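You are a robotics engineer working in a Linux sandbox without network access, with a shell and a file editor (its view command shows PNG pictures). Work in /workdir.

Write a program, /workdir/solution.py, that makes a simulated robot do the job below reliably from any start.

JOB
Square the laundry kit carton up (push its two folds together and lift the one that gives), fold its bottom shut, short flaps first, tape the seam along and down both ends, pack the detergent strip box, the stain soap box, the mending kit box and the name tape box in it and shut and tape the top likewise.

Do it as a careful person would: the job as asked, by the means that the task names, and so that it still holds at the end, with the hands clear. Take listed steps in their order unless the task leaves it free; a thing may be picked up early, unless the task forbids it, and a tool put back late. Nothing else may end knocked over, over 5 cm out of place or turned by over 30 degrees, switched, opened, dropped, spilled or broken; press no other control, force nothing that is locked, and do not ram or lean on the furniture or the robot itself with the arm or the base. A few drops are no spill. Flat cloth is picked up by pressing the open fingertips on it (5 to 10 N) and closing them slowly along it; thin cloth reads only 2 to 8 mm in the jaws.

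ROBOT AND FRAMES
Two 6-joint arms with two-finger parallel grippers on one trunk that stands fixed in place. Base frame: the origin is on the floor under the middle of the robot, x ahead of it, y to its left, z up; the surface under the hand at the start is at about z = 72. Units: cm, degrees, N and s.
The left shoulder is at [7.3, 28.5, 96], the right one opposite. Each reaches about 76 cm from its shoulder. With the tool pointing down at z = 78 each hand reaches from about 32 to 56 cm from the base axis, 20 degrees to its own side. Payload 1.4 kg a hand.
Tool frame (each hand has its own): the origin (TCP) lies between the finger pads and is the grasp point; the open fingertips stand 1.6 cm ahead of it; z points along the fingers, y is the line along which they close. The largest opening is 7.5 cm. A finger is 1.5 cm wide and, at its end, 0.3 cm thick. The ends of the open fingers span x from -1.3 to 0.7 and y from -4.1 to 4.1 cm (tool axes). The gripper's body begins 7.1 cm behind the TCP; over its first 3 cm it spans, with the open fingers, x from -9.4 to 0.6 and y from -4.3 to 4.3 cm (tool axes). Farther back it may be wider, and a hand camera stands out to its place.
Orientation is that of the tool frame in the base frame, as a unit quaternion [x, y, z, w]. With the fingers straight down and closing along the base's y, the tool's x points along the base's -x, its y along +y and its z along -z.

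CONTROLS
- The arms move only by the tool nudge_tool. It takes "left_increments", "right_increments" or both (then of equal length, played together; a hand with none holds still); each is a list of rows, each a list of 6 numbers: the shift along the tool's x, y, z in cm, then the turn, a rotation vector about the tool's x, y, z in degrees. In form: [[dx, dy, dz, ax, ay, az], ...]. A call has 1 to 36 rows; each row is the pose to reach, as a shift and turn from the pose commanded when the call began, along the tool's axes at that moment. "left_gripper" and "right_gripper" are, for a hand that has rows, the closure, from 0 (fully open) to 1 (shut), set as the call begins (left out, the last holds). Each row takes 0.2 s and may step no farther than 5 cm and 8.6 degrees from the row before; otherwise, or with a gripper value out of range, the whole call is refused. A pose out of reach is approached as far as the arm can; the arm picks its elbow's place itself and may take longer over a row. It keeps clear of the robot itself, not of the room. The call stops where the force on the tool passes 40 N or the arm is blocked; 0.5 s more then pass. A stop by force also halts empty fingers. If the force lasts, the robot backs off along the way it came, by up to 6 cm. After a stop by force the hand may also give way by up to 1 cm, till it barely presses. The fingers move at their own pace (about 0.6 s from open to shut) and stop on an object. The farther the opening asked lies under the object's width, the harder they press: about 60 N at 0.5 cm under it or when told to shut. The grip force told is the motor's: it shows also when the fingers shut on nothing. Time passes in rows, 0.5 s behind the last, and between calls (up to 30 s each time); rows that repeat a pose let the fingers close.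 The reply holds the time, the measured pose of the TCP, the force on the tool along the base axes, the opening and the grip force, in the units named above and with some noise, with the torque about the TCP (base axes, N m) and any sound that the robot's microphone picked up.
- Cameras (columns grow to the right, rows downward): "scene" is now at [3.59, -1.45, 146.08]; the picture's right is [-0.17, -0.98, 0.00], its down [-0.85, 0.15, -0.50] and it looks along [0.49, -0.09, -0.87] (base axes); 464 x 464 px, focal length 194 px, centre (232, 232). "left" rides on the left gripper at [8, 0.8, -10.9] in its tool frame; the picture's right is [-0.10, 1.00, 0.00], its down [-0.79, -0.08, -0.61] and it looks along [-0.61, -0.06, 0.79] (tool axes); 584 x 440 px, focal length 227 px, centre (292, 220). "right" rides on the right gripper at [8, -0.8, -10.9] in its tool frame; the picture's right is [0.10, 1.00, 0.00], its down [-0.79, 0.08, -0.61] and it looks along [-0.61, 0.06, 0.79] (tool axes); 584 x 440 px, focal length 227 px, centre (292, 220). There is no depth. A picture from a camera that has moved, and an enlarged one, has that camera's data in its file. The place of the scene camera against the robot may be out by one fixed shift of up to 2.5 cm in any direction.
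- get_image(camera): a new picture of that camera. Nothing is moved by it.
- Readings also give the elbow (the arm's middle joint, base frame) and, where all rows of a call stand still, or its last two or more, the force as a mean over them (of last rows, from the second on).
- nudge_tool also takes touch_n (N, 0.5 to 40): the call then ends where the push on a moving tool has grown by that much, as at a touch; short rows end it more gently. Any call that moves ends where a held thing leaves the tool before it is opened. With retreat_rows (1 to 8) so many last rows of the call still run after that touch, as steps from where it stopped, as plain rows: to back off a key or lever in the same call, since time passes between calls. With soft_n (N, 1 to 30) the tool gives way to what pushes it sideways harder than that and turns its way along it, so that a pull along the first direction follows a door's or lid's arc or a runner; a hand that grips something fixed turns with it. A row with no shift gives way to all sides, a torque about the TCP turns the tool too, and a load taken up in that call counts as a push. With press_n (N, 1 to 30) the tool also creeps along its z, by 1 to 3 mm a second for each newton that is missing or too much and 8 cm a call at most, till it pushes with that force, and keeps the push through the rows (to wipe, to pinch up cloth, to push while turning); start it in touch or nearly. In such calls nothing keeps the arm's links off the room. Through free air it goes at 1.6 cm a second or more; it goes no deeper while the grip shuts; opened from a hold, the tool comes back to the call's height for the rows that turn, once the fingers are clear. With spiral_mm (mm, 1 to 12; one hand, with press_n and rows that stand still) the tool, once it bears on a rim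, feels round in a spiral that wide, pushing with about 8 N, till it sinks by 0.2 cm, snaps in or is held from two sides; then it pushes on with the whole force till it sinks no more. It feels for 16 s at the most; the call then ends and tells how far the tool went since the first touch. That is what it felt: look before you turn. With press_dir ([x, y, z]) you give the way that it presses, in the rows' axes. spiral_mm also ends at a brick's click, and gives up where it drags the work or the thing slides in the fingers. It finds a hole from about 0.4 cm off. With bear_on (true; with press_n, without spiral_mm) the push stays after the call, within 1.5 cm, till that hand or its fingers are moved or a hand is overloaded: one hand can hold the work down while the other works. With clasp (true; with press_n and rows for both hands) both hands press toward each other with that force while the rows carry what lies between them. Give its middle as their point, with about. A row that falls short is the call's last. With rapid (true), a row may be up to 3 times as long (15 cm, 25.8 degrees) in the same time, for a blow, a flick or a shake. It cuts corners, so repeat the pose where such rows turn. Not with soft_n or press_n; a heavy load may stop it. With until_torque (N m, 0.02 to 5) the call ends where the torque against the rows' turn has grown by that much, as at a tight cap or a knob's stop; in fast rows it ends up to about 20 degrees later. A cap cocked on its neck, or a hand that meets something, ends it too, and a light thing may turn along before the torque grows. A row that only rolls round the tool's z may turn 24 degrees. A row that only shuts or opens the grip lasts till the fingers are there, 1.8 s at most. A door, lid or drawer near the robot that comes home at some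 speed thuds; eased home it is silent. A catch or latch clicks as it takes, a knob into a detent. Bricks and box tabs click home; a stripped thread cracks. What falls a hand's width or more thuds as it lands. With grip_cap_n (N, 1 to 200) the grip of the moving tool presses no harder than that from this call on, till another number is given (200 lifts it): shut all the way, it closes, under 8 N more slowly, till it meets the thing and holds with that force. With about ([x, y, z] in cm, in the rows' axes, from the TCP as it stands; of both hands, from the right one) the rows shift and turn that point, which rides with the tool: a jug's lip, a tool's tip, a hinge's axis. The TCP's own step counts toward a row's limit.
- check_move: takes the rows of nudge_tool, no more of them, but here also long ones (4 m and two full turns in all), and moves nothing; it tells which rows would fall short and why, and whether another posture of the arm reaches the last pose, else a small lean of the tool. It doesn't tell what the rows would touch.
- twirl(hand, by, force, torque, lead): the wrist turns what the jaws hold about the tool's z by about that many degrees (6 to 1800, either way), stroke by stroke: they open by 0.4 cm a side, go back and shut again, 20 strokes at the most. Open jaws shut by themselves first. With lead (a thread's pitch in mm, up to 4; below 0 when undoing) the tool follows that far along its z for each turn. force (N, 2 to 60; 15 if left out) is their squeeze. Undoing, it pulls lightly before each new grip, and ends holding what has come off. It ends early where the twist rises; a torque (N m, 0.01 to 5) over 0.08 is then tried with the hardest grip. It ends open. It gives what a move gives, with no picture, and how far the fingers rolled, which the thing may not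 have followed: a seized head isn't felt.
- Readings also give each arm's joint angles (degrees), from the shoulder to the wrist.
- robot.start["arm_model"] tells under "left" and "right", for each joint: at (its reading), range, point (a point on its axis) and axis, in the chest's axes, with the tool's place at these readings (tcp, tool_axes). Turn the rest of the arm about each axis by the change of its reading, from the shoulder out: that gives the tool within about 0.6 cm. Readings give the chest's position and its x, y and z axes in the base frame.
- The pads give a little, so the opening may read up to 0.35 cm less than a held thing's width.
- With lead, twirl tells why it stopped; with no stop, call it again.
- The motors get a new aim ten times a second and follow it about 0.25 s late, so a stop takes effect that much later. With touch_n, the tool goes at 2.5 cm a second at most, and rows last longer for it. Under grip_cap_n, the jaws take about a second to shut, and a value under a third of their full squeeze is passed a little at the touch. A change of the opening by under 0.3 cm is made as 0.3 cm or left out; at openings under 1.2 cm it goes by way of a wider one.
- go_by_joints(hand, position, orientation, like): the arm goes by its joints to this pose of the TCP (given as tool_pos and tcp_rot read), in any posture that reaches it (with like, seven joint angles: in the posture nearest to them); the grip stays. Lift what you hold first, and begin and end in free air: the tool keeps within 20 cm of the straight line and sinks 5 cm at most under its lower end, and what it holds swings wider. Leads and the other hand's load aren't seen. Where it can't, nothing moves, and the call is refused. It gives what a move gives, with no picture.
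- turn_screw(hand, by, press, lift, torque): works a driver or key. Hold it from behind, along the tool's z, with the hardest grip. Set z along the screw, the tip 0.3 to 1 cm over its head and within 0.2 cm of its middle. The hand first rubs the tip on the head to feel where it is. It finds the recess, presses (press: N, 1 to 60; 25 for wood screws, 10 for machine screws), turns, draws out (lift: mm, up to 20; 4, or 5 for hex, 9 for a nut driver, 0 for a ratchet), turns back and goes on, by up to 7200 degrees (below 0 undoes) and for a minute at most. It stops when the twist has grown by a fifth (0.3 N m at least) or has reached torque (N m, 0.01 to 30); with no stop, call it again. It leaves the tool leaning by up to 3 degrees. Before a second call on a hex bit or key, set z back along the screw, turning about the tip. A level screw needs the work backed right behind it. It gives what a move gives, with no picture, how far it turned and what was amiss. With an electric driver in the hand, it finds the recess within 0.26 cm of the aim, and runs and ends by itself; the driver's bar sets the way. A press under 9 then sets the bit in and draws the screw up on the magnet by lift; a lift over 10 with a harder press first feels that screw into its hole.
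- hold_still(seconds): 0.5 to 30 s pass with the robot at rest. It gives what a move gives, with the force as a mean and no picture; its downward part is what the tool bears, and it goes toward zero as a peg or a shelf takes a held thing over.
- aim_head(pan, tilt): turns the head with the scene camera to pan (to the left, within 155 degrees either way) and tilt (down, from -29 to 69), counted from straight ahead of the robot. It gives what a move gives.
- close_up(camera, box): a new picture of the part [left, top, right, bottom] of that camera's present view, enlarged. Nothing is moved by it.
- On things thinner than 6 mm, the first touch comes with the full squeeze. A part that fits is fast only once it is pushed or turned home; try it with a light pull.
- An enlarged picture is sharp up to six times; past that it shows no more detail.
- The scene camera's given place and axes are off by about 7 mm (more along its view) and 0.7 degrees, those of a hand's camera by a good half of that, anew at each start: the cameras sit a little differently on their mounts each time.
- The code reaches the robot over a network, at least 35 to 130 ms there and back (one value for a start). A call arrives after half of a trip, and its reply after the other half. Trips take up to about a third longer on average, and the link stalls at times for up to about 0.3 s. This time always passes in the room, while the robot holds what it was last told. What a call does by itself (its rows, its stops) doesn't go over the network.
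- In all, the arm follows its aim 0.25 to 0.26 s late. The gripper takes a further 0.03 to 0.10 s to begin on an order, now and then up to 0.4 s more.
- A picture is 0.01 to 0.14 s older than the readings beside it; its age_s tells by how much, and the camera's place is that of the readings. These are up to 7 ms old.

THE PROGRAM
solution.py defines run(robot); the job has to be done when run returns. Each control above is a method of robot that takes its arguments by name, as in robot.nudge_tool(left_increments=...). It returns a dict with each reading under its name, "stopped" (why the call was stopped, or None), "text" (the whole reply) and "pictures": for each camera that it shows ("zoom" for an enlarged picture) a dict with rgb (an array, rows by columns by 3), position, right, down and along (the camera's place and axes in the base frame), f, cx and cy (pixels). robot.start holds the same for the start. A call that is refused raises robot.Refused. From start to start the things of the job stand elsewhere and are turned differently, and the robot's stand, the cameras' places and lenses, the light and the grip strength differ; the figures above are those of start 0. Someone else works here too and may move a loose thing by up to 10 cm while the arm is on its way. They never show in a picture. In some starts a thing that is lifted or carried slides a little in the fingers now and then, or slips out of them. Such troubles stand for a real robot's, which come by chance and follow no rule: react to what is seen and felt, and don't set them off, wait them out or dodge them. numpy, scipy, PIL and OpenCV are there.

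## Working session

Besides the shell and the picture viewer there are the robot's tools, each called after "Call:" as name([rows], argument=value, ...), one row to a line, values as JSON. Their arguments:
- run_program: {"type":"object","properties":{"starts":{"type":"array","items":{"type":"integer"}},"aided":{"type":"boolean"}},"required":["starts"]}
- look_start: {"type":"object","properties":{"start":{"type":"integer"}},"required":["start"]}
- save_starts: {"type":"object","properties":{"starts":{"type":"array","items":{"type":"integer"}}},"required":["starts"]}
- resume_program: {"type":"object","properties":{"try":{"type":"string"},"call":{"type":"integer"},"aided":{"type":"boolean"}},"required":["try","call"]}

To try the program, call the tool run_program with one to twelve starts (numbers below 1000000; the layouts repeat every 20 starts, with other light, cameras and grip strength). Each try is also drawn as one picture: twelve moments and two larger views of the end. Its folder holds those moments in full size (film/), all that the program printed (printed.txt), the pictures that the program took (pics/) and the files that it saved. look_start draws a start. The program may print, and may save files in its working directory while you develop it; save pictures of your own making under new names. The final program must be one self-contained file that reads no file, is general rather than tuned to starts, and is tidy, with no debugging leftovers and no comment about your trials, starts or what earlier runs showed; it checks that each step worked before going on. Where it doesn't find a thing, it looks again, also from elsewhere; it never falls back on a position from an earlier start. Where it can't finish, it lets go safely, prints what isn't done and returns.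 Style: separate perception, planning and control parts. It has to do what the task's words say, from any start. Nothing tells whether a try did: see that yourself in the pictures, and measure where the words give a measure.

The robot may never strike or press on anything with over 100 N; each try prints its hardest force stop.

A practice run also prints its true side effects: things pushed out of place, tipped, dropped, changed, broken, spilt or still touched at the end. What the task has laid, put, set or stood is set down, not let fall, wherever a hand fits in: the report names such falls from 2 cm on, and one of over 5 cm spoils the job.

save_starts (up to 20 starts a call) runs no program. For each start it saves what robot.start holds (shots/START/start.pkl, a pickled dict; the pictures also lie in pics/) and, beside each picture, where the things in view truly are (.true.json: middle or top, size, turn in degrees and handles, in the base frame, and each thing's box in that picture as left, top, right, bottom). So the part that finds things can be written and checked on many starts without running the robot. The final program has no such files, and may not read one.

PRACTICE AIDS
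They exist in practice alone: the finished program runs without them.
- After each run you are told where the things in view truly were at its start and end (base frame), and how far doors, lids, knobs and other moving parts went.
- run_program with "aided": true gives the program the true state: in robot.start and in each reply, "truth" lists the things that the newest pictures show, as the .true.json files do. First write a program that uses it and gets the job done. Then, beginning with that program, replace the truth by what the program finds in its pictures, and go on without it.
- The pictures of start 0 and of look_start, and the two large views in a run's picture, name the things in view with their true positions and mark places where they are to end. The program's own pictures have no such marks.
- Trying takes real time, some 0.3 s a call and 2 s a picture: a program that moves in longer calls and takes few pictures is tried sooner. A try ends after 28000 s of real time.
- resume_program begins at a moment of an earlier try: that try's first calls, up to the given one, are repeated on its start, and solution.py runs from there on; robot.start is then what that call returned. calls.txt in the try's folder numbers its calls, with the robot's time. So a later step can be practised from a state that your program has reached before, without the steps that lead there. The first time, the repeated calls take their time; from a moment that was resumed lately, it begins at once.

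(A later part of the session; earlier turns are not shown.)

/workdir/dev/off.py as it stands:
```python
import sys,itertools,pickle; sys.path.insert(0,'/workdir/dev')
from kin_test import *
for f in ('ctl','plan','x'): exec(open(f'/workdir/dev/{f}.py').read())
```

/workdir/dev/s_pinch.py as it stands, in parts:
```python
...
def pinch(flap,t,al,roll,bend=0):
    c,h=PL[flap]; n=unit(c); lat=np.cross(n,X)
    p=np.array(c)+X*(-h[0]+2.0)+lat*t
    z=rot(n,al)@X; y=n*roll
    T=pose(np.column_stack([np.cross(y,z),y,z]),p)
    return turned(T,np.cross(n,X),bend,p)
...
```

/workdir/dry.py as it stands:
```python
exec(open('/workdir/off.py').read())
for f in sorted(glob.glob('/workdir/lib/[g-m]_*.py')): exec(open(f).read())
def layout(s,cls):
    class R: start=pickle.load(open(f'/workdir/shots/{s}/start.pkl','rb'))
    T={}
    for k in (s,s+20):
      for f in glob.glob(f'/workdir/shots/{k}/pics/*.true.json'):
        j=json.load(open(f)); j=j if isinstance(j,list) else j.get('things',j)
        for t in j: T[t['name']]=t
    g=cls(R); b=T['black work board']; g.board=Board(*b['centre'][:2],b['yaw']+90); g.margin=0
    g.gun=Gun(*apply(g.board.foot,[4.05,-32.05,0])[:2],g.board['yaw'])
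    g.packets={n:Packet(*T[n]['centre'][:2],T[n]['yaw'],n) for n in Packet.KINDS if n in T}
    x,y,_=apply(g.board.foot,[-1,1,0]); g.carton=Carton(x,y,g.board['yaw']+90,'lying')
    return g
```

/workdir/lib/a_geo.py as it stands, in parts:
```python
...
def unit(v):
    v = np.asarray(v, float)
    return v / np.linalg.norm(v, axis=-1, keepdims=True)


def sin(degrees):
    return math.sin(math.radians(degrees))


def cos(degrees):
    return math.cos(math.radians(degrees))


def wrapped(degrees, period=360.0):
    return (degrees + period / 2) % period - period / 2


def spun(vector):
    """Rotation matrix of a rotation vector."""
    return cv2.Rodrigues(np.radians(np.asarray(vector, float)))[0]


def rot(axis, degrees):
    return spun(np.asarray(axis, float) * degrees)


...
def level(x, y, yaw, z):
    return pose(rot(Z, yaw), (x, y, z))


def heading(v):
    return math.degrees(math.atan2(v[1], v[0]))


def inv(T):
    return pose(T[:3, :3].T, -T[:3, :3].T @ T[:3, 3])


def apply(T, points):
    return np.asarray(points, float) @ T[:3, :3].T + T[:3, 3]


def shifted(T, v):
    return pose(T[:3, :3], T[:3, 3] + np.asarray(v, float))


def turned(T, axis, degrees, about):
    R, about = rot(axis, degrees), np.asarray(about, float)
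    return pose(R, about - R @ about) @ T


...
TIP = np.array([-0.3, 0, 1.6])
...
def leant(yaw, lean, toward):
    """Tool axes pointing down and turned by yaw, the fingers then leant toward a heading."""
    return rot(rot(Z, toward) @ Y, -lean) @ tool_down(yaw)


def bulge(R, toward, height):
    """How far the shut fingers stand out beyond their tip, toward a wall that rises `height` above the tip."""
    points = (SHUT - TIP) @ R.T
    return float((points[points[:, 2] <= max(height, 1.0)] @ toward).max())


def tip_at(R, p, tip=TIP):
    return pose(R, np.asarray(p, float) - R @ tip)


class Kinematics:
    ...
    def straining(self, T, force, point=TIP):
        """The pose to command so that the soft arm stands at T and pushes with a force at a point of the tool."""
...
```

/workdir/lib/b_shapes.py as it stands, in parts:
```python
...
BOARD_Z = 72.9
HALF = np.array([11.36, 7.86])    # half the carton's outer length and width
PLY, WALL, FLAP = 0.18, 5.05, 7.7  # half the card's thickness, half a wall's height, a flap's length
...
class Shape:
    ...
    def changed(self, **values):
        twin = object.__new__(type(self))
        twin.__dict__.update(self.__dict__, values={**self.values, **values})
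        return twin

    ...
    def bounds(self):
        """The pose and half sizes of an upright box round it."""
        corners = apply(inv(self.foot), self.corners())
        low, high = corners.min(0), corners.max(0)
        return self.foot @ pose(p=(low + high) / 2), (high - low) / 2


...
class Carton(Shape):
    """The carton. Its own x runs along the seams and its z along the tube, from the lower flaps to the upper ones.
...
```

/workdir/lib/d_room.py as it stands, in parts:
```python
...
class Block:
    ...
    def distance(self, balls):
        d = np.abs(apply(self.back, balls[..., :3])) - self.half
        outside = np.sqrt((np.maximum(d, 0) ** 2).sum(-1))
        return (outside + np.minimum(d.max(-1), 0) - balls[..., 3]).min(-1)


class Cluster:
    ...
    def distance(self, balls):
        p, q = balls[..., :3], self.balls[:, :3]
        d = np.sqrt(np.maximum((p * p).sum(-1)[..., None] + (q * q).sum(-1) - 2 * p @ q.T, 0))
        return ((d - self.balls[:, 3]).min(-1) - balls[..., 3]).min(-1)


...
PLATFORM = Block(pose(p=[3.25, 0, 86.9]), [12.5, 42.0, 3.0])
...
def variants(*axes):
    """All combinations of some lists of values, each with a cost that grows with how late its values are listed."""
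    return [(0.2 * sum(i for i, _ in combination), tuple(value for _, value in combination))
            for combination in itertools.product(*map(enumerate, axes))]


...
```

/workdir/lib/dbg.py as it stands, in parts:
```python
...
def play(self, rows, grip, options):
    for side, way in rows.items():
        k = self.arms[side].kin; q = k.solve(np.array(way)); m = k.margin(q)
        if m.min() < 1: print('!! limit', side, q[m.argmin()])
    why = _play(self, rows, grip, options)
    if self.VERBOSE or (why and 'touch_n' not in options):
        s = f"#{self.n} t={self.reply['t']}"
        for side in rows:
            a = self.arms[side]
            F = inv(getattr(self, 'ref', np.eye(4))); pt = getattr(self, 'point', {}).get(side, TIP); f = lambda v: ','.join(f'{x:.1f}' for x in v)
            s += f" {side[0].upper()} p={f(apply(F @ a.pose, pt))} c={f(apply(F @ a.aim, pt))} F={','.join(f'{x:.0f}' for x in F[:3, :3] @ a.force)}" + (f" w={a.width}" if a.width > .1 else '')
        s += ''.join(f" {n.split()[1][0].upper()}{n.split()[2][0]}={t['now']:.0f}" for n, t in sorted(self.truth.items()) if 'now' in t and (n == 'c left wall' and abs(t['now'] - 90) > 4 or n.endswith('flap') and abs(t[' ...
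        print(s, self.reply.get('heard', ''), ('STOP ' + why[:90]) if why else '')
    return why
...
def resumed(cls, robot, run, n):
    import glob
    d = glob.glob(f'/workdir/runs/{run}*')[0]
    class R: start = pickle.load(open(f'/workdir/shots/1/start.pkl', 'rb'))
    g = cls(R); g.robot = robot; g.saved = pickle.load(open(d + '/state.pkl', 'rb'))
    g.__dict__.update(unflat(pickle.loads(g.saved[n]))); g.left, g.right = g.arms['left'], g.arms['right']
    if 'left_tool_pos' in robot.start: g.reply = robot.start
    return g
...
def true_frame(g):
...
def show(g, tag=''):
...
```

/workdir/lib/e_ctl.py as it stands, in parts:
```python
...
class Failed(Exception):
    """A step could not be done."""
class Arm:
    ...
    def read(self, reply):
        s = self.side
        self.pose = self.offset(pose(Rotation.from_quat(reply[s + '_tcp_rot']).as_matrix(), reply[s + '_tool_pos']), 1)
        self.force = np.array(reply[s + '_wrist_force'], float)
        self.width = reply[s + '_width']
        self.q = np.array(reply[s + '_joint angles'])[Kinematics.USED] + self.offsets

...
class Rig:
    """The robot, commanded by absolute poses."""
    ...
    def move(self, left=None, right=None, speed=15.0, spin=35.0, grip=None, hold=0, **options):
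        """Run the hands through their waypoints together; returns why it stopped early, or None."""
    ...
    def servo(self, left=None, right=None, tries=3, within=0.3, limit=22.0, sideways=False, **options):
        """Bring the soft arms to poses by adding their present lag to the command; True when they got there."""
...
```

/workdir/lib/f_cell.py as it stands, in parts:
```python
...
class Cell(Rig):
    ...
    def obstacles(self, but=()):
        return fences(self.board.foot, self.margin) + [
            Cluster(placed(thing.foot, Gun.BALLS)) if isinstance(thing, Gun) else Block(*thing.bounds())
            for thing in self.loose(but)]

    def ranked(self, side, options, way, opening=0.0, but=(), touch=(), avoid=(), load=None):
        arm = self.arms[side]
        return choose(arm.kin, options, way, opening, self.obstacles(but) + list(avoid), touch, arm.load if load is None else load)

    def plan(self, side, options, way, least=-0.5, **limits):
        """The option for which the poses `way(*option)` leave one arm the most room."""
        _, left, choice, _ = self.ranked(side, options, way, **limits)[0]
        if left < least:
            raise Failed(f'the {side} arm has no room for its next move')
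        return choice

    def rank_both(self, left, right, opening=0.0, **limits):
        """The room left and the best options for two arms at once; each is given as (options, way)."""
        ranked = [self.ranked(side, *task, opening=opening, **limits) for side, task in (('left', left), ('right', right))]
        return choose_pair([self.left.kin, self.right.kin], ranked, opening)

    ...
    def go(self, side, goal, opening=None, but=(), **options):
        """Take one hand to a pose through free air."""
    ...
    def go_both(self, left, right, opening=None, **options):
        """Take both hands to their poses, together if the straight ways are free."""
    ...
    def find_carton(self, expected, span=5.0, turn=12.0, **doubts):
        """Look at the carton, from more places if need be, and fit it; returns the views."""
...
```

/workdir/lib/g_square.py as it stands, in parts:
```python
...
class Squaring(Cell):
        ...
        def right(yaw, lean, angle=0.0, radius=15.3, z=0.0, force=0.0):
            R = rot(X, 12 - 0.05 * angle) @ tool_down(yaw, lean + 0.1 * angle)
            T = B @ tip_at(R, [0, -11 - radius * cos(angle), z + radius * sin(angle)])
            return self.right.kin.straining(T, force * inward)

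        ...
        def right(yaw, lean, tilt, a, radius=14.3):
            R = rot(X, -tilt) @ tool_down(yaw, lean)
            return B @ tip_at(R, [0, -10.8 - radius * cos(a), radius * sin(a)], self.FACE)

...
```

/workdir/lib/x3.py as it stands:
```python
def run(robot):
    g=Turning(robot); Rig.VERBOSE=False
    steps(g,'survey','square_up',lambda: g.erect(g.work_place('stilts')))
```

```bash
cd /workdir; cp lib/h_turn.py dev/h_turn_old.py; cat > lib/h_turn.py <<'E'


class Pinch:
    """One of two fingertips that carry the carton between them.

    `stages` lists the carton's motion so far and the hand's turn (a rotation vector), which it follows in part."""

    def __init__(self, arm, point, normal, stages, height):
        self.arm, self.point, self.normal, self.stages, self.height = arm, point, normal, stages, height
        self.toward = heading(-stages[len(stages) // 2][0][:3, :3] @ normal)
        self.azimuth = heading(point - [*arm.kin.base, 0])

    def pose(self, yaw, lean, veer, share, stage=0, out=0.0, up=0.0, force=0.0):
        motion, turn = self.stages[stage]
        normal = motion[:3, :3] @ self.normal
        R = spun(share * turn * Z) @ spun(turn * (1, 1, 0)) @ leant(self.azimuth + yaw, lean, self.toward + veer)
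        T = tip_at(R, apply(motion, self.point) + normal * (bulge(R, -normal, self.height) + out) + up * Z)
        return self.arm.kin.straining(T, -force * normal) if force else T

    def task(self, leans, veers, shares):
        options, last = [], len(self.stages) - 1
        for cost, choice in variants((0, 30, -30, 60, -60, 90, -90), leans, veers, shares):
            off = [apply(self.pose(*choice, k), TIP) - apply(self.stages[k][0], self.point) for k in (0, last)]
            options.append((0.5 * cost + 2.5 * max(0.0, np.linalg.norm(off, axis=1).max() - 0.9), choice))
        return options, lambda *c: [self.pose(*c, 0, 3, 5), *(self.pose(*c, k) for k in range(0, last + 1, 2)), self.pose(*c, last, 3, 5)]


WORK_PLACE = np.array([36.5, -9.0])


class Turning(Squaring):
    """Moving the carton about, standing it up and turning it over."""

    def clearance(self, carton):
        """How far a carton would be from the other things, the platform and from overhanging the board."""
        T, half = carton.bounds()
        grid = np.array(list(itertools.product(np.linspace(-1, 1, 7), np.linspace(-1, 1, 7), (-0.95, -0.3, 0.4, 1))))
        balls = np.column_stack([apply(T, grid * half), np.zeros(len(grid))])
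        over = np.abs(apply(inv(self.board.foot), balls[:, :3])[:, 0]).max() - 16.5
        return min(4.0 - over, *(obstacle.distance(balls) for obstacle in [PLATFORM, *self.obstacles([self.carton])]))

    def work_place(self):
        """Where the carton is worked on: within reach of both arms, with room to spin it."""
        def merit(place):
            spinning = min(self.clearance(Carton(*place, yaw, 'stilts')) for yaw in range(0, 180, 30))
            return min(spinning, 3.0) - 0.12 * np.linalg.norm((place - WORK_PLACE) * (2, 1))

        return max((apply(self.board.foot, [x, y, 0])[:2] for x in np.linspace(-3, 3, 5) for y in np.linspace(-10, 10, 9)), key=merit)

    def leftward(self, point):
        """The direction in which two hands best face each other across a point."""
        return unit(unit([*(self.left.kin.base - point[:2]), 0]) - unit([*(self.right.kin.base - point[:2]), 0]))

    def plan_carry(self, points, stages, height, *options):
        """The room left, and both hands' pinches with their choices, for taking two opposite points through stages."""
        normal = unit(points[0] - points[1])
        way = 1 if (stages[len(stages) // 2][0][:3, :3] @ normal) @ self.leftward(points.mean(0)) > 0 else -1
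        pinches = [Pinch(arm, point, sign * normal, stages, height)
                   for arm, point, sign in zip(self.arms.values(), points[::way], (way, -way))]
        left, *choices = self.rank_both(*(pinch.task(*options) for pinch in pinches), but=[self.carton])
        return left, pinches, choices

    def carry(self, pinches, choices, squeeze):
        """Close two fingertips on the carton, take it through their stages and let go."""
        def poses(*where):
            return [pinch.pose(*choice, *where) for pinch, choice in zip(pinches, choices)]

        last = len(pinches[0].stages) - 1
        self.go_both(*poses(0, 3, 5), 0.0)
        self.move(*poses(0, 2.5), speed=10)
        self.servo(*poses(0, 0.8), tries=1, speed=6)
        self.move(*poses(0, 0, 0, squeeze), speed=4, hold=1)
        ways = zip(*(poses(k, 0, 0, squeeze) for k in range(1, last + 1)))
        if self.move(*map(list, ways), speed=6, spin=22, hold=2):
            away = unit(self.left.tip - self.right.tip)
            self.move(*([shifted(arm.pose, 3 * arm.way * away + up * Z) for up in (0, 5)] for arm in self.arms.values()), speed=8)
        else:
            self.move(*poses(last, 1.5), speed=4)
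            self.move(*poses(last, 3, 5), speed=12)

    def plan_shift(self, start, goal):
        """The best plan for carrying the standing carton from start to goal."""
        turn, plans = goal['yaw'] - start['yaw'], []
        stages = [(level(*(start.foot[:2, 3] * (1 - s) + goal.foot[:2, 3] * s), start['yaw'] + turn * s, BOARD_Z + up) @ inv(start.foot),
                   Z * turn * (s - 0.5)) for s, up in zip((0, 0.02, 0.25, 0.5, 0.75, 0.98, 1), (0, 0.7, 0.7, 0.7, 0.7, 0.7, 0))]
        rise = start.bounds()[1][2] * 2 - start.rim
        for axis in (0, 1):
            normal = start.foot[:3, axis]
            if abs(stages[3][0][:3, :3] @ normal @ self.leftward(goal.foot[:3, 3])) > 0.45:
                points = start.foot[:3, 3] + (start.rim - 3) * Z + np.outer((1, -1), normal * HALF[axis])
                plans.append(self.plan_carry(points, stages, 3 + rise, (38, 28, 50), (0, 30, -30), (0.6, 0.9, 0.3)))
        return max(plans, key=lambda plan: plan[0], default=(-99, None, None))

    def shift_to(self, x, y, yaw, within=(2.5, 9.0)):
        """Carry the standing carton to a place, stage by stage; `yaw` less the present one is the whole turn."""
        for _ in range(6):
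            start = self.carton
            turn = yaw - start['yaw']
            if math.dist((x, y), (start['x'], start['y'])) < within[0] and abs(turn) < within[1]:
                return
            whole = 1 / math.ceil(max(abs(turn), 1) / 100)
            for share in (whole, 0.7 * whole, 0.45 * whole):
                step = start.changed(x=x, y=y, yaw=start['yaw'] + share * turn)
                left, pinches, choices = self.plan_shift(start, step)
                if left > 0:
                    break
            else:
                raise Failed('the hands cannot shift the carton')
            self.carry(pinches, choices, 5.0)
            self.find_carton(step, 5, 20)
        raise Failed('the carton does not get to its place')

    def plan_tipping(self, toward, place, turn, pinch, reach, height, roll=56.0):
        """A plan for tipping the carton toward a heading so that it ends at a place, turned a little.

        It tips about the foot edge `reach` ahead of its middle; `pinch` is how far ahead of that middle and how high
        the short walls are held, and `height` how high its middle stands."""
        start = level(self.carton['x'], self.carton['y'], toward, BOARD_Z)
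        edge, middle, stages = np.array([reach, 0, 0]), np.array([0, 0, height]), []
        down = level(*place, toward + turn, BOARD_Z) @ pose(p=[-height, 0, 0])
        landing = apply(down, rot(Y, roll) @ (middle - edge))
        for angle, s, up in ((0, 0, 0), (0.15 * roll, 0.1, 0.6), (0.4 * roll, 0.3, 1), (0.7 * roll, 0.6, 1), (roll, 1, 1),
                             (roll, 1, -0.2), (0.7 * roll + 27, 1, -0.3), (0.35 * roll + 58, 1, -0.3), (90, 1, -0.1)):
            R = rot(Z, toward + turn * s) @ rot(Y, angle)
            foot = down[:3, 3] if s == 1 else apply(start, middle) * (1 - s) + landing * s - R @ (middle - edge)
            motion = pose(R, [*foot[:2], BOARD_Z + up]) @ pose(p=-edge) @ inv(start)
            stages.append((motion, R[:, 1] * (min(angle, roll) - roll / 2) + Z * turn * (s - 0.5)))
        points = apply(start, [[pinch[0], side * HALF[0], pinch[1]] for side in (1, -1)])
        return self.plan_carry(points, stages, 12, (55, 45, 65, 35), (0, 20, -20, 40, -40), (0.6,))
E
cat > /tmp/t.py <<'E'
exec(open('/workdir/dry.py').read())
f=lambda r: f"{r[0]:.1f}"+''.join('('+','.join(f'{v:.0f}' for v in c[:3])+')' for c in r[2])
for s in (1,2,4,6,8,14,17,9):
  g=layout(s,Turning); w=g.work_place(); t=time.time()
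  print(s,g.carton.foot[:2,3].round(),w.round(),*[f(g.plan_tipping(g.carton['yaw']-90,w+[1,0],turn,(-3.6,11.5),12.75,7.86)) for turn in (0,15,30)],round(time.time()-t))
E
python3 /tmp/t.py
```

```text
1 [ 29. -15.] [34. -9.] 0.5(0,65,0)(-90,35,-20) -0.5(0,55,-20)(-60,35,-40) -0.2(0,45,-20)(-90,65,-40) 1
2 [ 35. -10.] [37. -8.] 1.4(0,65,0)(0,55,-20) -0.0(0,45,0)(0,55,-40) -99.0(0,45,-20)(0,55,0) 1
4 [ 40. -19.] [ 37. -10.] 3.5(0,55,0)(-90,45,-40) 1.8(0,45,-20)(-30,65,-40) -99.0(60,35,-40)(0,55,0) 1
6 [ 36. -17.] [ 37. -15.] 1.5(0,55,0)(-90,35,-40) 1.0(0,55,0)(30,65,-40) -99.0(0,45,0)(0,55,0) 1
8 [ 41. -15.] [ 39. -13.] 2.8(0,55,20)(-60,45,-40) 1.7(0,55,0)(60,65,-40) -99.0(0,45,0)(0,55,0) 1
14 [40. -4.] [ 38. -10.] 2.7(0,45,20)(-90,65,-20) 1.5(0,55,0)(-90,55,-40) -99.0(0,55,-20)(0,55,0) 1
17 [34. -2.] [36. -8.] 0.2(0,65,0)(0,55,-20) -0.5(0,55,-20)(0,45,-40) -99.0(-60,45,-40)(0,55,0) 1
9 [ 30. -27.] [ 37. -24.] -99.0(0,55,0)(-30,35,20) -2.3(60,65,40)(-90,45,0) -3.0(30,55,20)(0,45,-40) 1
```

```bash
cd /workdir; python3 - <<'E'
s=open('lib/dbg.py').read()
s=s.replace('''        print(s, self.reply.get('heard', '')''','''        C = true_frame(self) if getattr(self, 'body', 0) else None
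        if C is not None: s += f" C={f(C[:3, 3])} top={f(C[:3, 0])} tilt={math.degrees(math.asin(C[2, 0])):.0f} seam={wrapped(heading(C[:3, 1]), 180):.0f}/{math.degrees(math.asin(C[2, 1])):.0f}"
        print(s, self.reply.get('heard', '')''')
s+='''_move = Rig.move
Rig.SPLIT = False
def move(self, left=None, right=None, **k):
    n = max(len(w) if isinstance(w, list) else 1 for w in (left, right))
    if not Rig.SPLIT or n == 1 or k.get('speed') == 22: return _move(self, left, right, **k)
    for i in range(n):
        why = _move(self, *(w[min(i, len(w) - 1)] if isinstance(w, list) else w for w in (left, right)), **{**k, 'hold': k.get('hold', 0) * (i == n - 1)})
        if why: return why
Rig.move = move
'''
open('lib/dbg.py','w').write(s)
open('lib/x3.py','w').write('''def run(robot):
    g=resumed(Turning,robot,'072_start34',45); Rig.VERBOSE=Rig.SPLIT=g.body=True
    w=g.work_place()
    left,p,c=g.plan_tipping(g.carton['yaw']-90,w+[1,0],0,(-3.8,10),12.75,7.86,45)
    g.carry(p,c,5)
    g.show()
''')
E
./mk a_ b_ c_ d_ e_ f_ g_ h_ dbg x3
```

```text
(no output)
```

Call:
resume_program(try="072_start34", call=45, aided=true)

```text
start 34: the program ran to its end; ended at 131 s after 15 calls; force stops 0; side effects: none; picture: runs/073_start34/film.png
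truly, at the start (base frame, cm): laundry kit carton middle [40.0, 3.5, 73.1], turned -90.0 degrees; detergent strip box middle [60.0, 23.8, 74.1], turned 161.0 degrees; laundry kit carton inside top [35.5, 3.5, 80.7], turned -90.0 degrees; stain soap box middle [31.5, 37.8, 74.4], turned -4.0 degrees; mending kit box middle [46.0, 35.6, 74.0], turned 179.0 degrees; name tape box middle [28.5, 28.0, 74.1], turned -93.0 degrees; laundry kit carton front bottom flap middle [31.1, 3.5, 73.1], turned to 0.0 degrees (shut 90.0, open 0.0); laundry kit carton left bottom flap middle [31.5, 7.0, 73.7], turned to 0.0 degrees (shut 90.0, open 0.0); laundry kit carton back bottom flap middle [31.1, -11.5, 74.0], turned to 0.0 degrees (shut 90.0, open 0.0); laundry kit carton left wall middle [40.0, 7.0, 73.7], turned to 2.0 degrees (shut 90.0, open 0.0); black work board middle [41.0, -5.0, 72.4], turned -90.0 degrees; laundry kit carton back wall middle [40.0, -11.5, 74.0], turned to 178.0 degrees (shut 90.0, open 0.0); laundry kit carton left top flap middle [48.5, 7.0, 73.7], turned to 0.0 degrees (shut 90.0, open 0.0); laundry kit carton front top flap middle [48.9, 3.5, 73.1], turned to 0.0 degrees (shut 90.0, open 0.0); laundry kit carton back top flap middle [48.9, -11.5, 74.0], turned to 0.0 degrees (shut 90.0, open 0.0); red tape gun middle [41.4, -38.0, 75.8], turned 0.0 degrees
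truly, at the end (base frame, cm): laundry kit carton middle [39.0, -2.5, 73.1], turned -91.0 degrees; detergent strip box middle [60.0, 23.8, 74.1], turned 161.0 degrees; laundry kit carton inside top [34.6, -2.4, 80.7], turned -91.0 degrees; stain soap box middle [31.5, 37.8, 74.4], turned -4.0 degrees; mending kit box middle [46.0, 35.6, 74.0], turned 179.0 degrees; name tape box middle [28.5, 28.0, 74.1], turned -93.0 degrees; laundry kit carton back wall middle [39.0, -3.9, 88.4], turned to 95.5 degrees (shut 90.0, open 0.0); laundry kit carton back top flap middle [47.9, -4.0, 88.4], turned to 0.0 degrees (shut 90.0, open 0.0); laundry kit carton left wall middle [39.1, 8.0, 80.8], turned to 84.5 degrees (shut 90.0, open 0.0); laundry kit carton left top flap middle [47.6, 7.9, 80.8], turned to 0.0 degrees (shut 90.0, open 0.0); laundry kit carton back bottom flap middle [30.1, -3.8, 88.4], turned to 0.0 degrees (shut 90.0, open 0.0); laundry kit carton left bottom flap middle [30.6, 8.1, 80.8], turned to 0.0 degrees (shut 90.0, open 0.0); laundry kit carton right wall middle [38.9, -14.4, 80.7], turned to 84.5 degrees (shut 90.0, open 0.0); laundry kit carton right top flap middle [47.4, -14.5, 80.7], turned to -0.0 degrees (shut 90.0, open 0.0); laundry kit carton right bottom flap middle [30.4, -14.3, 80.7], turned to -0.0 degrees (shut 90.0, open 0.0); red tape gun middle [41.4, -37.9, 75.8], turned 0.0 degrees
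truly, parts that move: laundry kit carton front bottom flap turns from 90 (shut) to 0 (open) degrees: 0 at the start, 0 to 0.5 on the way, 0.5 at the end; laundry kit carton left bottom flap turns from 90 (shut) to 0 (open) degrees: 0 at the start, 0 to 0 on the way, 0 at the end; laundry kit carton back bottom flap turns from 90 (shut) to 0 (open) degrees: 0 at the start, 0 to 0 on the way, 0 at the end; laundry kit carton left wall turns from 90 (shut) to 0 (open) degrees: 2 at the start, 2 to 135 on the way, 84.5 at the end; laundry kit carton back wall turns from 90 (shut) to 0 (open) degrees: 178 at the start, 45 to 178 on the way, 95.5 at the end; laundry kit carton left top flap turns from 90 (shut) to 0 (open) degrees: 0 at the start, 0 to 0 on the way, 0 at the end; laundry kit carton front top flap turns from 90 (shut) to 0 (open) degrees: 0 at the start, 0 to 0.3 on the way, 0.3 at the end; laundry kit carton back top flap turns from 90 (shut) to 0 (open) degrees: 0 at the start, 0 to 0 on the way, 0 at the end
  pair 3.0 ((0, 55, 0, 0.6), (0, 55, -20, 0.6))
#46 t=109.2 R p=35.0,-17.3,87.7 c=35.1,-17.5,87.9 F=-0,0,-0 C=40.1,-2.3,80.8 top=1.0,0.0,-0.0 tilt=-0 seam=-89/-0  
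#47 t=113.4 L p=35.2,12.1,88.2 c=35.4,11.9,87.9 F=-1,0,0 C=40.1,-2.2,80.8 top=1.0,0.0,0.0 tilt=0 seam=-89/-0  
#48 t=114.6 L p=35.2,11.4,83.1 c=35.4,11.4,82.9 F=-0,-0,1 R p=35.0,-16.8,82.9 c=35.1,-17.0,82.9 F=-1,-0,1 C=40.1,-2.3,80.8 top=1.0,0.0,0.0 tilt=0 seam=-89/-0  
#49 t=115.6 L p=35.3,9.7,82.9 c=35.5,9.7,82.7 F=-1,1,0 R p=35.1,-15.3,82.8 c=35.2,-15.5,82.9 F=-1,-0,1 C=40.1,-2.3,80.8 top=1.0,0.0,0.0 tilt=0 seam=-89/-0  
#50 t=117.0 L p=35.1,8.9,83.4 c=35.1,8.2,83.5 F=0,4,0 R p=34.9,-13.9,83.0 c=34.6,-13.8,83.3 F=-0,-4,-0 C=40.1,-2.2,80.8 top=1.0,0.0,0.0 tilt=0 seam=-90/-0  
#51 t=118.3 L p=34.2,8.2,85.7 c=34.1,7.5,86.0 F=-1,2,-1 R p=33.8,-14.6,85.4 c=33.6,-14.5,85.8 F=-0,-2,-0 C=40.0,-2.6,80.8 top=1.0,0.0,0.0 tilt=0 seam=-90/1  
#52 t=119.7 L p=32.3,6.6,89.0 c=32.2,6.2,89.1 F=-1,0,-1 R p=31.8,-15.6,88.7 c=31.7,-15.9,89.0 F=-1,-1,-1 Lw=84 C=39.0,-3.2,80.7 top=1.0,-0.0,0.0 tilt=0 seam=89/2  
#53 t=121.1 L p=29.4,4.5,91.8 c=29.3,4.1,91.6 F=-2,1,-0 R p=28.7,-17.8,91.4 c=28.8,-18.0,91.7 F=-0,1,1 Lw=84 C=39.0,-3.2,80.7 top=1.0,-0.0,0.0 tilt=0 seam=89/2  
#54 t=122.7 L p=25.3,1.7,93.3 c=25.2,1.4,93.1 F=-0,-0,-0 R p=24.7,-20.6,93.1 c=24.7,-20.8,93.3 F=0,1,0 Lw=84 C=39.0,-3.2,80.7 top=1.0,-0.0,0.0 tilt=0 seam=89/2  
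#55 t=123.7 L p=25.2,1.7,92.2 c=25.2,1.4,91.9 F=0,0,1 R p=24.5,-20.5,92.2 c=24.7,-20.8,92.1 F=-1,0,1 Lw=84 C=39.0,-3.2,80.7 top=1.0,-0.0,0.0 tilt=0 seam=89/2  
#56 t=125.1 L p=29.6,1.8,92.7 c=29.6,1.3,92.4 F=-1,0,-0 R p=29.2,-20.6,92.4 c=29.2,-20.9,92.6 F=-1,1,0 Lw=84 C=39.0,-3.2,80.7 top=1.0,-0.0,0.0 tilt=0 seam=89/2  
#57 t=126.7 L p=34.7,1.5,91.9 c=34.7,1.2,91.8 F=-2,0,0 R p=34.2,-20.5,91.9 c=34.3,-20.9,91.9 F=-1,-1,-0 Lw=84 C=39.0,-3.2,80.7 top=1.0,-0.0,0.0 tilt=0 seam=89/2  
#58 t=128.6 L p=39.5,1.4,90.0 c=39.7,1.0,89.8 F=-2,1,1 R p=39.4,-20.5,89.9 c=39.3,-20.8,90.0 F=-2,0,1 Lw=84 C=39.0,-3.2,80.7 top=1.0,-0.0,0.0 tilt=0 seam=90/2  
#59 t=130.0 L p=39.6,3.3,89.6 c=39.7,3.2,89.4 F=0,1,-0 R p=39.7,-22.8,89.3 c=39.5,-23.2,89.4 F=-1,1,0 Lw=84 C=39.0,-3.2,80.7 top=1.0,-0.0,0.0 tilt=0 seam=90/2  
#60 t=131.2 L p=39.7,5.0,94.5 c=39.7,4.7,94.4 F=-0,-1,-1 R p=39.6,-24.3,94.1 c=39.5,-24.7,94.4 F=-0,1,-1 Lw=84 C=39.0,-3.3,80.7 top=1.0,-0.0,-0.0 tilt=-0 seam=89/1  
#60 t=131  true[39.  -3.3 80.7] seam89 top[ 1.   -0.01 -0.  ] Lw=84 Rw=84 | [39.  -2.9 80.8] 89 spread=90
```

```bash
cd /workdir; sed -i 's/(-3.8,10),12.75,7.86,45)/(-3.2,10),12.75,7.86,45)/; s/g.carry(p,c,5)/g.carry(p,c,11)/' lib/x3.py; ./mk a_ b_ c_ d_ e_ f_ g_ h_ dbg x3
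```

```text
(no output)
```

Call:
resume_program(try="072_start34", call=45, aided=true)

```text
start 34: the program ran to its end; ended at 132 s after 15 calls; force stops 0; side effects: none; picture: runs/074_start34/film.png
truly, at the start (base frame, cm): laundry kit carton middle [40.0, 3.5, 73.1], turned -90.0 degrees; detergent strip box middle [60.0, 23.8, 74.1], turned 161.0 degrees; laundry kit carton inside top [35.5, 3.5, 80.7], turned -90.0 degrees; stain soap box middle [31.5, 37.8, 74.4], turned -4.0 degrees; mending kit box middle [46.0, 35.6, 74.0], turned 179.0 degrees; name tape box middle [28.5, 28.0, 74.1], turned -93.0 degrees; laundry kit carton front bottom flap middle [31.1, 3.5, 73.1], turned to 0.0 degrees (shut 90.0, open 0.0); laundry kit carton left bottom flap middle [31.5, 7.0, 73.7], turned to 0.0 degrees (shut 90.0, open 0.0); laundry kit carton back bottom flap middle [31.1, -11.5, 74.0], turned to 0.0 degrees (shut 90.0, open 0.0); laundry kit carton left wall middle [40.0, 7.0, 73.7], turned to 2.0 degrees (shut 90.0, open 0.0); black work board middle [41.0, -5.0, 72.4], turned -90.0 degrees; laundry kit carton back wall middle [40.0, -11.5, 74.0], turned to 178.0 degrees (shut 90.0, open 0.0); laundry kit carton left top flap middle [48.5, 7.0, 73.7], turned to 0.0 degrees (shut 90.0, open 0.0); laundry kit carton front top flap middle [48.9, 3.5, 73.1], turned to 0.0 degrees (shut 90.0, open 0.0); laundry kit carton back top flap middle [48.9, -11.5, 74.0], turned to 0.0 degrees (shut 90.0, open 0.0); red tape gun middle [41.4, -38.0, 75.8], turned 0.0 degrees
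truly, at the end (base frame, cm): laundry kit carton middle [38.3, -0.2, 73.1], turned -95.0 degrees; detergent strip box middle [60.1, 23.8, 74.1], turned 161.0 degrees; laundry kit carton inside top [33.9, 0.2, 80.7], turned -95.0 degrees; stain soap box middle [31.5, 37.8, 74.4], turned -4.0 degrees; mending kit box middle [46.0, 35.6, 74.0], turned 179.0 degrees; name tape box middle [28.5, 28.0, 74.1], turned -93.0 degrees; laundry kit carton back wall middle [38.1, -3.7, 88.0], turned to 103.8 degrees (shut 90.0, open 0.0); laundry kit carton left wall middle [39.1, 9.2, 80.6], turned to 76.2 degrees (shut 90.0, open 0.0); laundry kit carton back top flap middle [46.9, -4.4, 88.0], turned to 0.0 degrees (shut 90.0, open 0.0); laundry kit carton left top flap middle [47.6, 8.5, 80.6], turned to 0.0 degrees (shut 90.0, open 0.0); laundry kit carton back bottom flap middle [29.2, -3.0, 88.0], turned to 0.0 degrees (shut 90.0, open 0.0); laundry kit carton left bottom flap middle [30.6, 9.9, 80.6], turned to 0.0 degrees (shut 90.0, open 0.0); laundry kit carton right wall middle [37.3, -13.1, 80.5], turned to 76.2 degrees (shut 90.0, open 0.0); laundry kit carton right top flap middle [45.8, -13.8, 80.5], turned to -0.0 degrees (shut 90.0, open 0.0); laundry kit carton right bottom flap middle [28.8, -12.4, 80.5], turned to -0.0 degrees (shut 90.0, open 0.0); red tape gun middle [41.4, -37.9, 75.8], turned 0.0 degrees
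truly, parts that move: laundry kit carton front bottom flap turns from 90 (shut) to 0 (open) degrees: 0 at the start, 0 to 0 on the way, 0 at the end; laundry kit carton left bottom flap turns from 90 (shut) to 0 (open) degrees: 0 at the start, 0 to 0 on the way, 0 at the end; laundry kit carton back bottom flap turns from 90 (shut) to 0 (open) degrees: 0 at the start, 0 to 0 on the way, 0 at the end; laundry kit carton left wall turns from 90 (shut) to 0 (open) degrees: 2 at the start, 2 to 91.5 on the way, 76.2 at the end; laundry kit carton back wall turns from 90 (shut) to 0 (open) degrees: 178 at the start, 88.5 to 178 on the way, 103.8 at the end; laundry kit carton left top flap turns from 90 (shut) to 0 (open) degrees: 0 at the start, 0 to 0 on the way, 0 at the end; laundry kit carton front top flap turns from 90 (shut) to 0 (open) degrees: 0 at the start, 0 to 0.2 on the way, 0.2 at the end; laundry kit carton back top flap turns from 90 (shut) to 0 (open) degrees: 0 at the start, 0 to 0 on the way, 0 at the end
  pair 3.3 ((0, 55, 0, 0.6), (0, 55, -20, 0.6))
#46 t=109.1 R p=35.7,-17.4,87.8 c=35.7,-17.5,87.9 F=0,2,-0 C=40.1,-2.3,80.8 top=1.0,0.0,-0.0 tilt=-0 seam=-89/-0  
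#47 t=113.3 L p=35.8,12.1,88.2 c=36.0,11.9,87.9 F=1,-0,1 C=40.1,-2.3,80.8 top=1.0,0.0,0.0 tilt=0 seam=-89/-0  
#48 t=114.5 L p=35.8,11.4,83.1 c=36.0,11.4,82.9 F=1,1,1 R p=35.6,-16.8,82.9 c=35.7,-17.0,82.9 F=-1,-0,1 C=40.1,-2.3,80.8 top=1.0,0.0,0.0 tilt=0 seam=-89/-0  
#49 t=115.4 L p=35.9,9.7,83.0 c=36.2,9.7,82.7 F=-0,-0,1 R p=35.7,-15.3,82.8 c=35.8,-15.5,82.9 F=-0,-1,0 C=40.1,-2.3,80.8 top=1.0,0.0,0.0 tilt=0 seam=-89/-0  
#50 t=117.0 L p=35.6,8.7,83.4 c=35.3,7.4,84.2 F=-0,10,2 R p=35.3,-13.8,83.1 c=34.6,-12.9,83.8 F=0,-10,2 C=40.1,-2.1,80.8 top=1.0,0.0,0.0 tilt=0 seam=-89/-0  
#51 t=118.2 L p=34.8,7.6,86.0 c=34.5,6.8,86.6 F=0,3,-0 R p=34.1,-14.3,85.4 c=33.6,-13.6,86.3 F=-1,-5,-1 Lw=71 C=39.4,-2.3,81.9 top=1.0,-0.0,-0.0 tilt=-0 seam=87/-2  
#52 t=119.7 L p=32.6,5.9,89.5 c=32.6,5.4,89.6 F=-2,-1,-2 R p=31.8,-14.9,89.1 c=31.8,-15.1,89.5 F=-1,-0,-0 Lw=76 C=38.2,-2.1,80.5 top=1.0,-0.1,-0.0 tilt=-0 seam=85/4  
#53 t=121.2 L p=29.9,3.7,92.2 c=29.8,3.5,92.0 F=0,0,0 R p=28.9,-17.0,91.8 c=28.9,-17.2,92.1 F=-1,2,0 Lw=76 C=38.2,-2.1,80.5 top=1.0,-0.1,-0.0 tilt=-0 seam=85/4  
#54 t=122.8 L p=25.7,1.1,93.5 c=25.7,0.8,93.3 F=-1,0,0 R p=24.9,-19.7,93.5 c=25.0,-20.0,93.7 F=0,1,1 Lw=76 C=38.2,-2.1,80.5 top=1.0,-0.1,-0.0 tilt=-0 seam=85/4  
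#55 t=123.8 L p=25.7,1.1,92.4 c=25.7,0.8,92.1 F=-0,1,0 R p=24.7,-19.7,92.5 c=25.0,-20.0,92.5 F=0,0,0 Lw=76 C=38.2,-2.1,80.5 top=1.0,-0.1,-0.0 tilt=-0 seam=85/4  
#56 t=125.2 L p=29.8,1.1,92.8 c=30.0,0.7,92.5 F=-2,0,-0 R p=29.4,-19.7,92.6 c=29.4,-20.0,92.8 F=-1,0,-0 Lw=76 C=38.2,-2.1,80.5 top=1.0,-0.1,-0.0 tilt=-0 seam=85/4  
#57 t=126.8 L p=34.8,0.8,92.0 c=34.8,0.5,91.8 F=-2,-0,0 R p=34.2,-19.6,92.0 c=34.3,-19.9,92.1 F=-1,-1,-0 Lw=76 C=38.2,-2.1,80.5 top=1.0,-0.1,-0.0 tilt=-0 seam=85/4  
#58 t=128.8 L p=39.4,0.7,90.0 c=39.5,0.3,89.9 F=-2,1,1 R p=39.2,-19.4,90.1 c=39.1,-19.8,90.1 F=-2,0,1 Lw=76 C=38.2,-2.1,80.5 top=1.0,-0.1,0.0 tilt=0 seam=86/4  
#59 t=130.4 L p=39.6,3.3,89.2 c=39.7,3.2,88.8 F=0,1,-0 R p=39.5,-22.9,88.8 c=39.5,-23.2,88.8 F=-1,1,0 Lw=76 C=38.2,-2.1,80.5 top=1.0,-0.1,0.0 tilt=0 seam=86/4  
#60 t=131.6 L p=39.6,5.0,93.9 c=39.7,4.7,93.8 F=1,-1,-1 R p=39.5,-24.3,93.5 c=39.5,-24.7,93.8 F=-0,1,-1 Lw=76 C=38.2,-2.2,80.5 top=1.0,-0.1,-0.0 tilt=-0 seam=85/3  
#60 t=132  true[38.2 -2.2 80.5] seam85 top[ 1.   -0.08 -0.  ] Lw=76 Rw=76 | [39.  -2.9 80.8] 89 spread=90
```

```bash
cd /workdir; cat > /tmp/t.py <<'E'
exec(open('/workdir/dry.py').read())
def raising(lying, place, turn, along, veer, roll, bend):
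    start = level(lying['x'], lying['y'], lying['yaw'] - 90, BOARD_Z + HALF[1])
    z, y = rot(Z, veer) @ X, Z * roll
    grip = pose(np.column_stack([np.cross(y, z), y, z]), [-WALL - FLAP + 2.2, along, HALF[1] - PLY])
    def held(b): return turned(grip, Y, b, [-WALL,0,HALF[1]-PLY])
    first=start @ turned(grip, Y, bend, grip[:3, 3])
    poses = [shifted(first, -4 * start[:3, 0] + 2.5 * Z), first, start@held(bend)]
    for s in np.linspace(0, 1, 6)[1:]:
        angle = 90 * s
        height = (WALL + FLAP) * sin(angle) + HALF[1] * cos(angle) + 1.0
        x, y = start[:2, 3] * (1 - s) + place * s
        poses.append(level(x, y, lying['yaw'] - 90 + turn * s, BOARD_Z + height) @ pose(rot(Y, angle)) @ held(bend*(1-s)))
    return poses+[shifted(poses[-1],4*Z)]
for s in (1,2,4,6,7,13,14,17,19,9,0):
  g=layout(s,Turning); w=g.work_place()
  for bend in (30,45,55):
    ly=g.carton; out=[]
    for side,arm in g.arms.items():
      for turn in (0,55,-55):
        r=g.ranked(side,variants(np.array([3,0,5.5,-3,-6])*arm.way,np.array([35,20,50,65,0,-20])*-arm.way,(1,-1),(bend,)),lambda *c: raising(ly,w,turn,*c),6.0,but=[g.carton])
        b=max(r,key=lambda x:x[1]); out.append(f"{side[0]}{turn}:{b[1]:.1f}({','.join(f'{v:.0f}' for v in b[2][:3])})" if b[1]>-1 else '')
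    print(s,ly.foot[:2,3].round(),bend,*out)
E
python3 /tmp/t.py
```

```text
1 [ 29. -15.] 30      
1 [ 29. -15.] 45      
1 [ 29. -15.] 55      
2 [ 35. -10.] 30      
2 [ 35. -10.] 45 l0:-0.4(6,-35,1) l55:-0.4(6,-35,1)  r0:-0.4(6,35,-1)  r-55:-0.4(6,35,-1)
2 [ 35. -10.] 55 l0:-0.1(6,-50,1) l55:-0.1(6,-50,1)  r0:-0.1(-6,50,-1) r55:-0.5(-0,-20,-1) r-55:-0.1(-6,50,-1)
4 [ 40. -19.] 30 l0:0.7(-6,-65,1) l55:0.7(-6,-65,1)  r0:2.7(-6,50,1) r55:0.8(-6,-20,-1) r-55:0.2(6,20,-1)
4 [ 40. -19.] 45 l0:2.3(-6,-65,1) l55:2.3(-6,-65,1)  r0:3.2(-3,65,1) r55:1.0(-6,-20,-1) r-55:1.9(3,20,-1)
4 [ 40. -19.] 55 l0:2.9(-6,-65,1) l55:2.9(-6,-65,1)  r0:3.8(-3,65,1) r55:1.0(-6,-20,-1) r-55:3.2(-0,20,-1)
6 [ 36. -17.] 30    r0:-0.5(-3,65,1)  
6 [ 36. -17.] 45 l0:-0.7(6,-50,1) l55:-0.3(6,-35,1)  r0:-0.1(-0,20,-1) r55:-0.1(6,0,-1) r-55:-0.1(-0,20,-1)
6 [ 36. -17.] 55 l0:0.1(6,-50,1) l55:0.6(6,-35,1)  r0:0.6(-0,20,-1) r55:-0.1(6,-20,-1) r-55:0.7(6,20,-1)
7 [ 35. -10.] 30      
7 [ 35. -10.] 45 l0:-0.8(6,-50,1) l55:-0.4(6,-35,1)  r0:-0.3(6,35,-1)  r-55:-0.3(6,35,-1)
7 [ 35. -10.] 55 l0:-0.1(6,-50,1) l55:-0.1(6,-50,1)  r0:-0.1(6,50,-1) r55:-0.5(-0,-20,-1) r-55:-0.1(6,50,-1)
13 [ 34. -16.] 30      
13 [ 34. -16.] 45 l0:-0.8(6,-35,1) l55:-0.8(6,-35,1)  r0:-0.8(-6,50,-1)  r-55:-0.8(-6,50,-1)
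13 [ 34. -16.] 55 l0:-0.7(6,-65,1) l55:-0.7(6,-65,1)  r0:-0.8(-0,65,-1) r55:-0.7(6,-20,-1) r-55:-0.8(-0,65,-1)
14 [40. -4.] 30 l0:0.7(3,-65,1) l55:0.7(3,-65,1)  r0:0.7(6,65,-1) r55:0.5(-6,-20,-1) r-55:0.7(6,65,-1)
14 [40. -4.] 45 l0:2.3(0,-65,1) l55:2.3(0,-65,1)  r0:2.3(6,65,-1) r55:0.5(-6,-20,-1) r-55:2.3(6,65,-1)
14 [40. -4.] 55 l0:3.1(0,-65,1) l55:3.1(0,-65,1)  r0:3.1(6,65,-1) r55:0.5(-6,-20,-1) r-55:3.3(-6,20,-1)
17 [34. -2.] 30      
17 [34. -2.] 45 l0:-0.8(-3,-50,1) l55:-0.8(-3,-50,1)  r0:-0.8(-3,50,-1)  r-55:-0.8(-3,50,-1)
17 [34. -2.] 55 l0:-0.8(-6,-65,1) l55:-0.8(-6,-65,1)  r0:-0.8(-6,65,-1) r55:-0.9(-6,-20,-1) r-55:-0.8(-6,65,-1)
19 [34. -1.] 30      
19 [34. -1.] 45 l0:-0.8(-3,-50,1) l55:-0.5(6,-35,1)  r0:-0.4(6,35,-1)  r-55:-0.4(6,35,-1)
19 [34. -1.] 55 l0:-0.2(6,-50,1) l55:-0.2(6,-50,1)  r0:-0.2(6,50,-1) r55:-0.5(3,-20,-1) r-55:-0.2(6,50,-1)
9 [ 30. -27.] 30  l55:1.9(6,-65,1)  r0:0.7(6,20,-1) r55:-0.1(6,20,-1) r-55:0.7(6,20,-1)
9 [ 30. -27.] 45  l55:4.0(6,-65,1)  r0:2.0(6,20,-1) r55:-0.1(6,35,-1) r-55:2.0(6,20,-1)
9 [ 30. -27.] 55  l55:4.0(6,-65,1)  r0:3.0(6,20,-1) r55:0.0(6,35,-1) r-55:3.3(6,20,-1)
0 [ 29. -26.] 30  l55:1.6(6,-65,1)  r0:-0.1(6,20,-1) r55:0.4(6,0,-1) r-55:-0.1(6,20,-1)
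0 [ 29. -26.] 45  l55:3.7(6,-65,1)  r0:1.6(6,20,-1) r55:0.6(6,20,-1) r-55:1.6(6,20,-1)
0 [ 29. -26.] 55  l55:4.0(6,-65,1)  r0:2.7(6,20,-1) r55:0.6(-0,-20,-1) r-55:2.7(6,20,-1)
```

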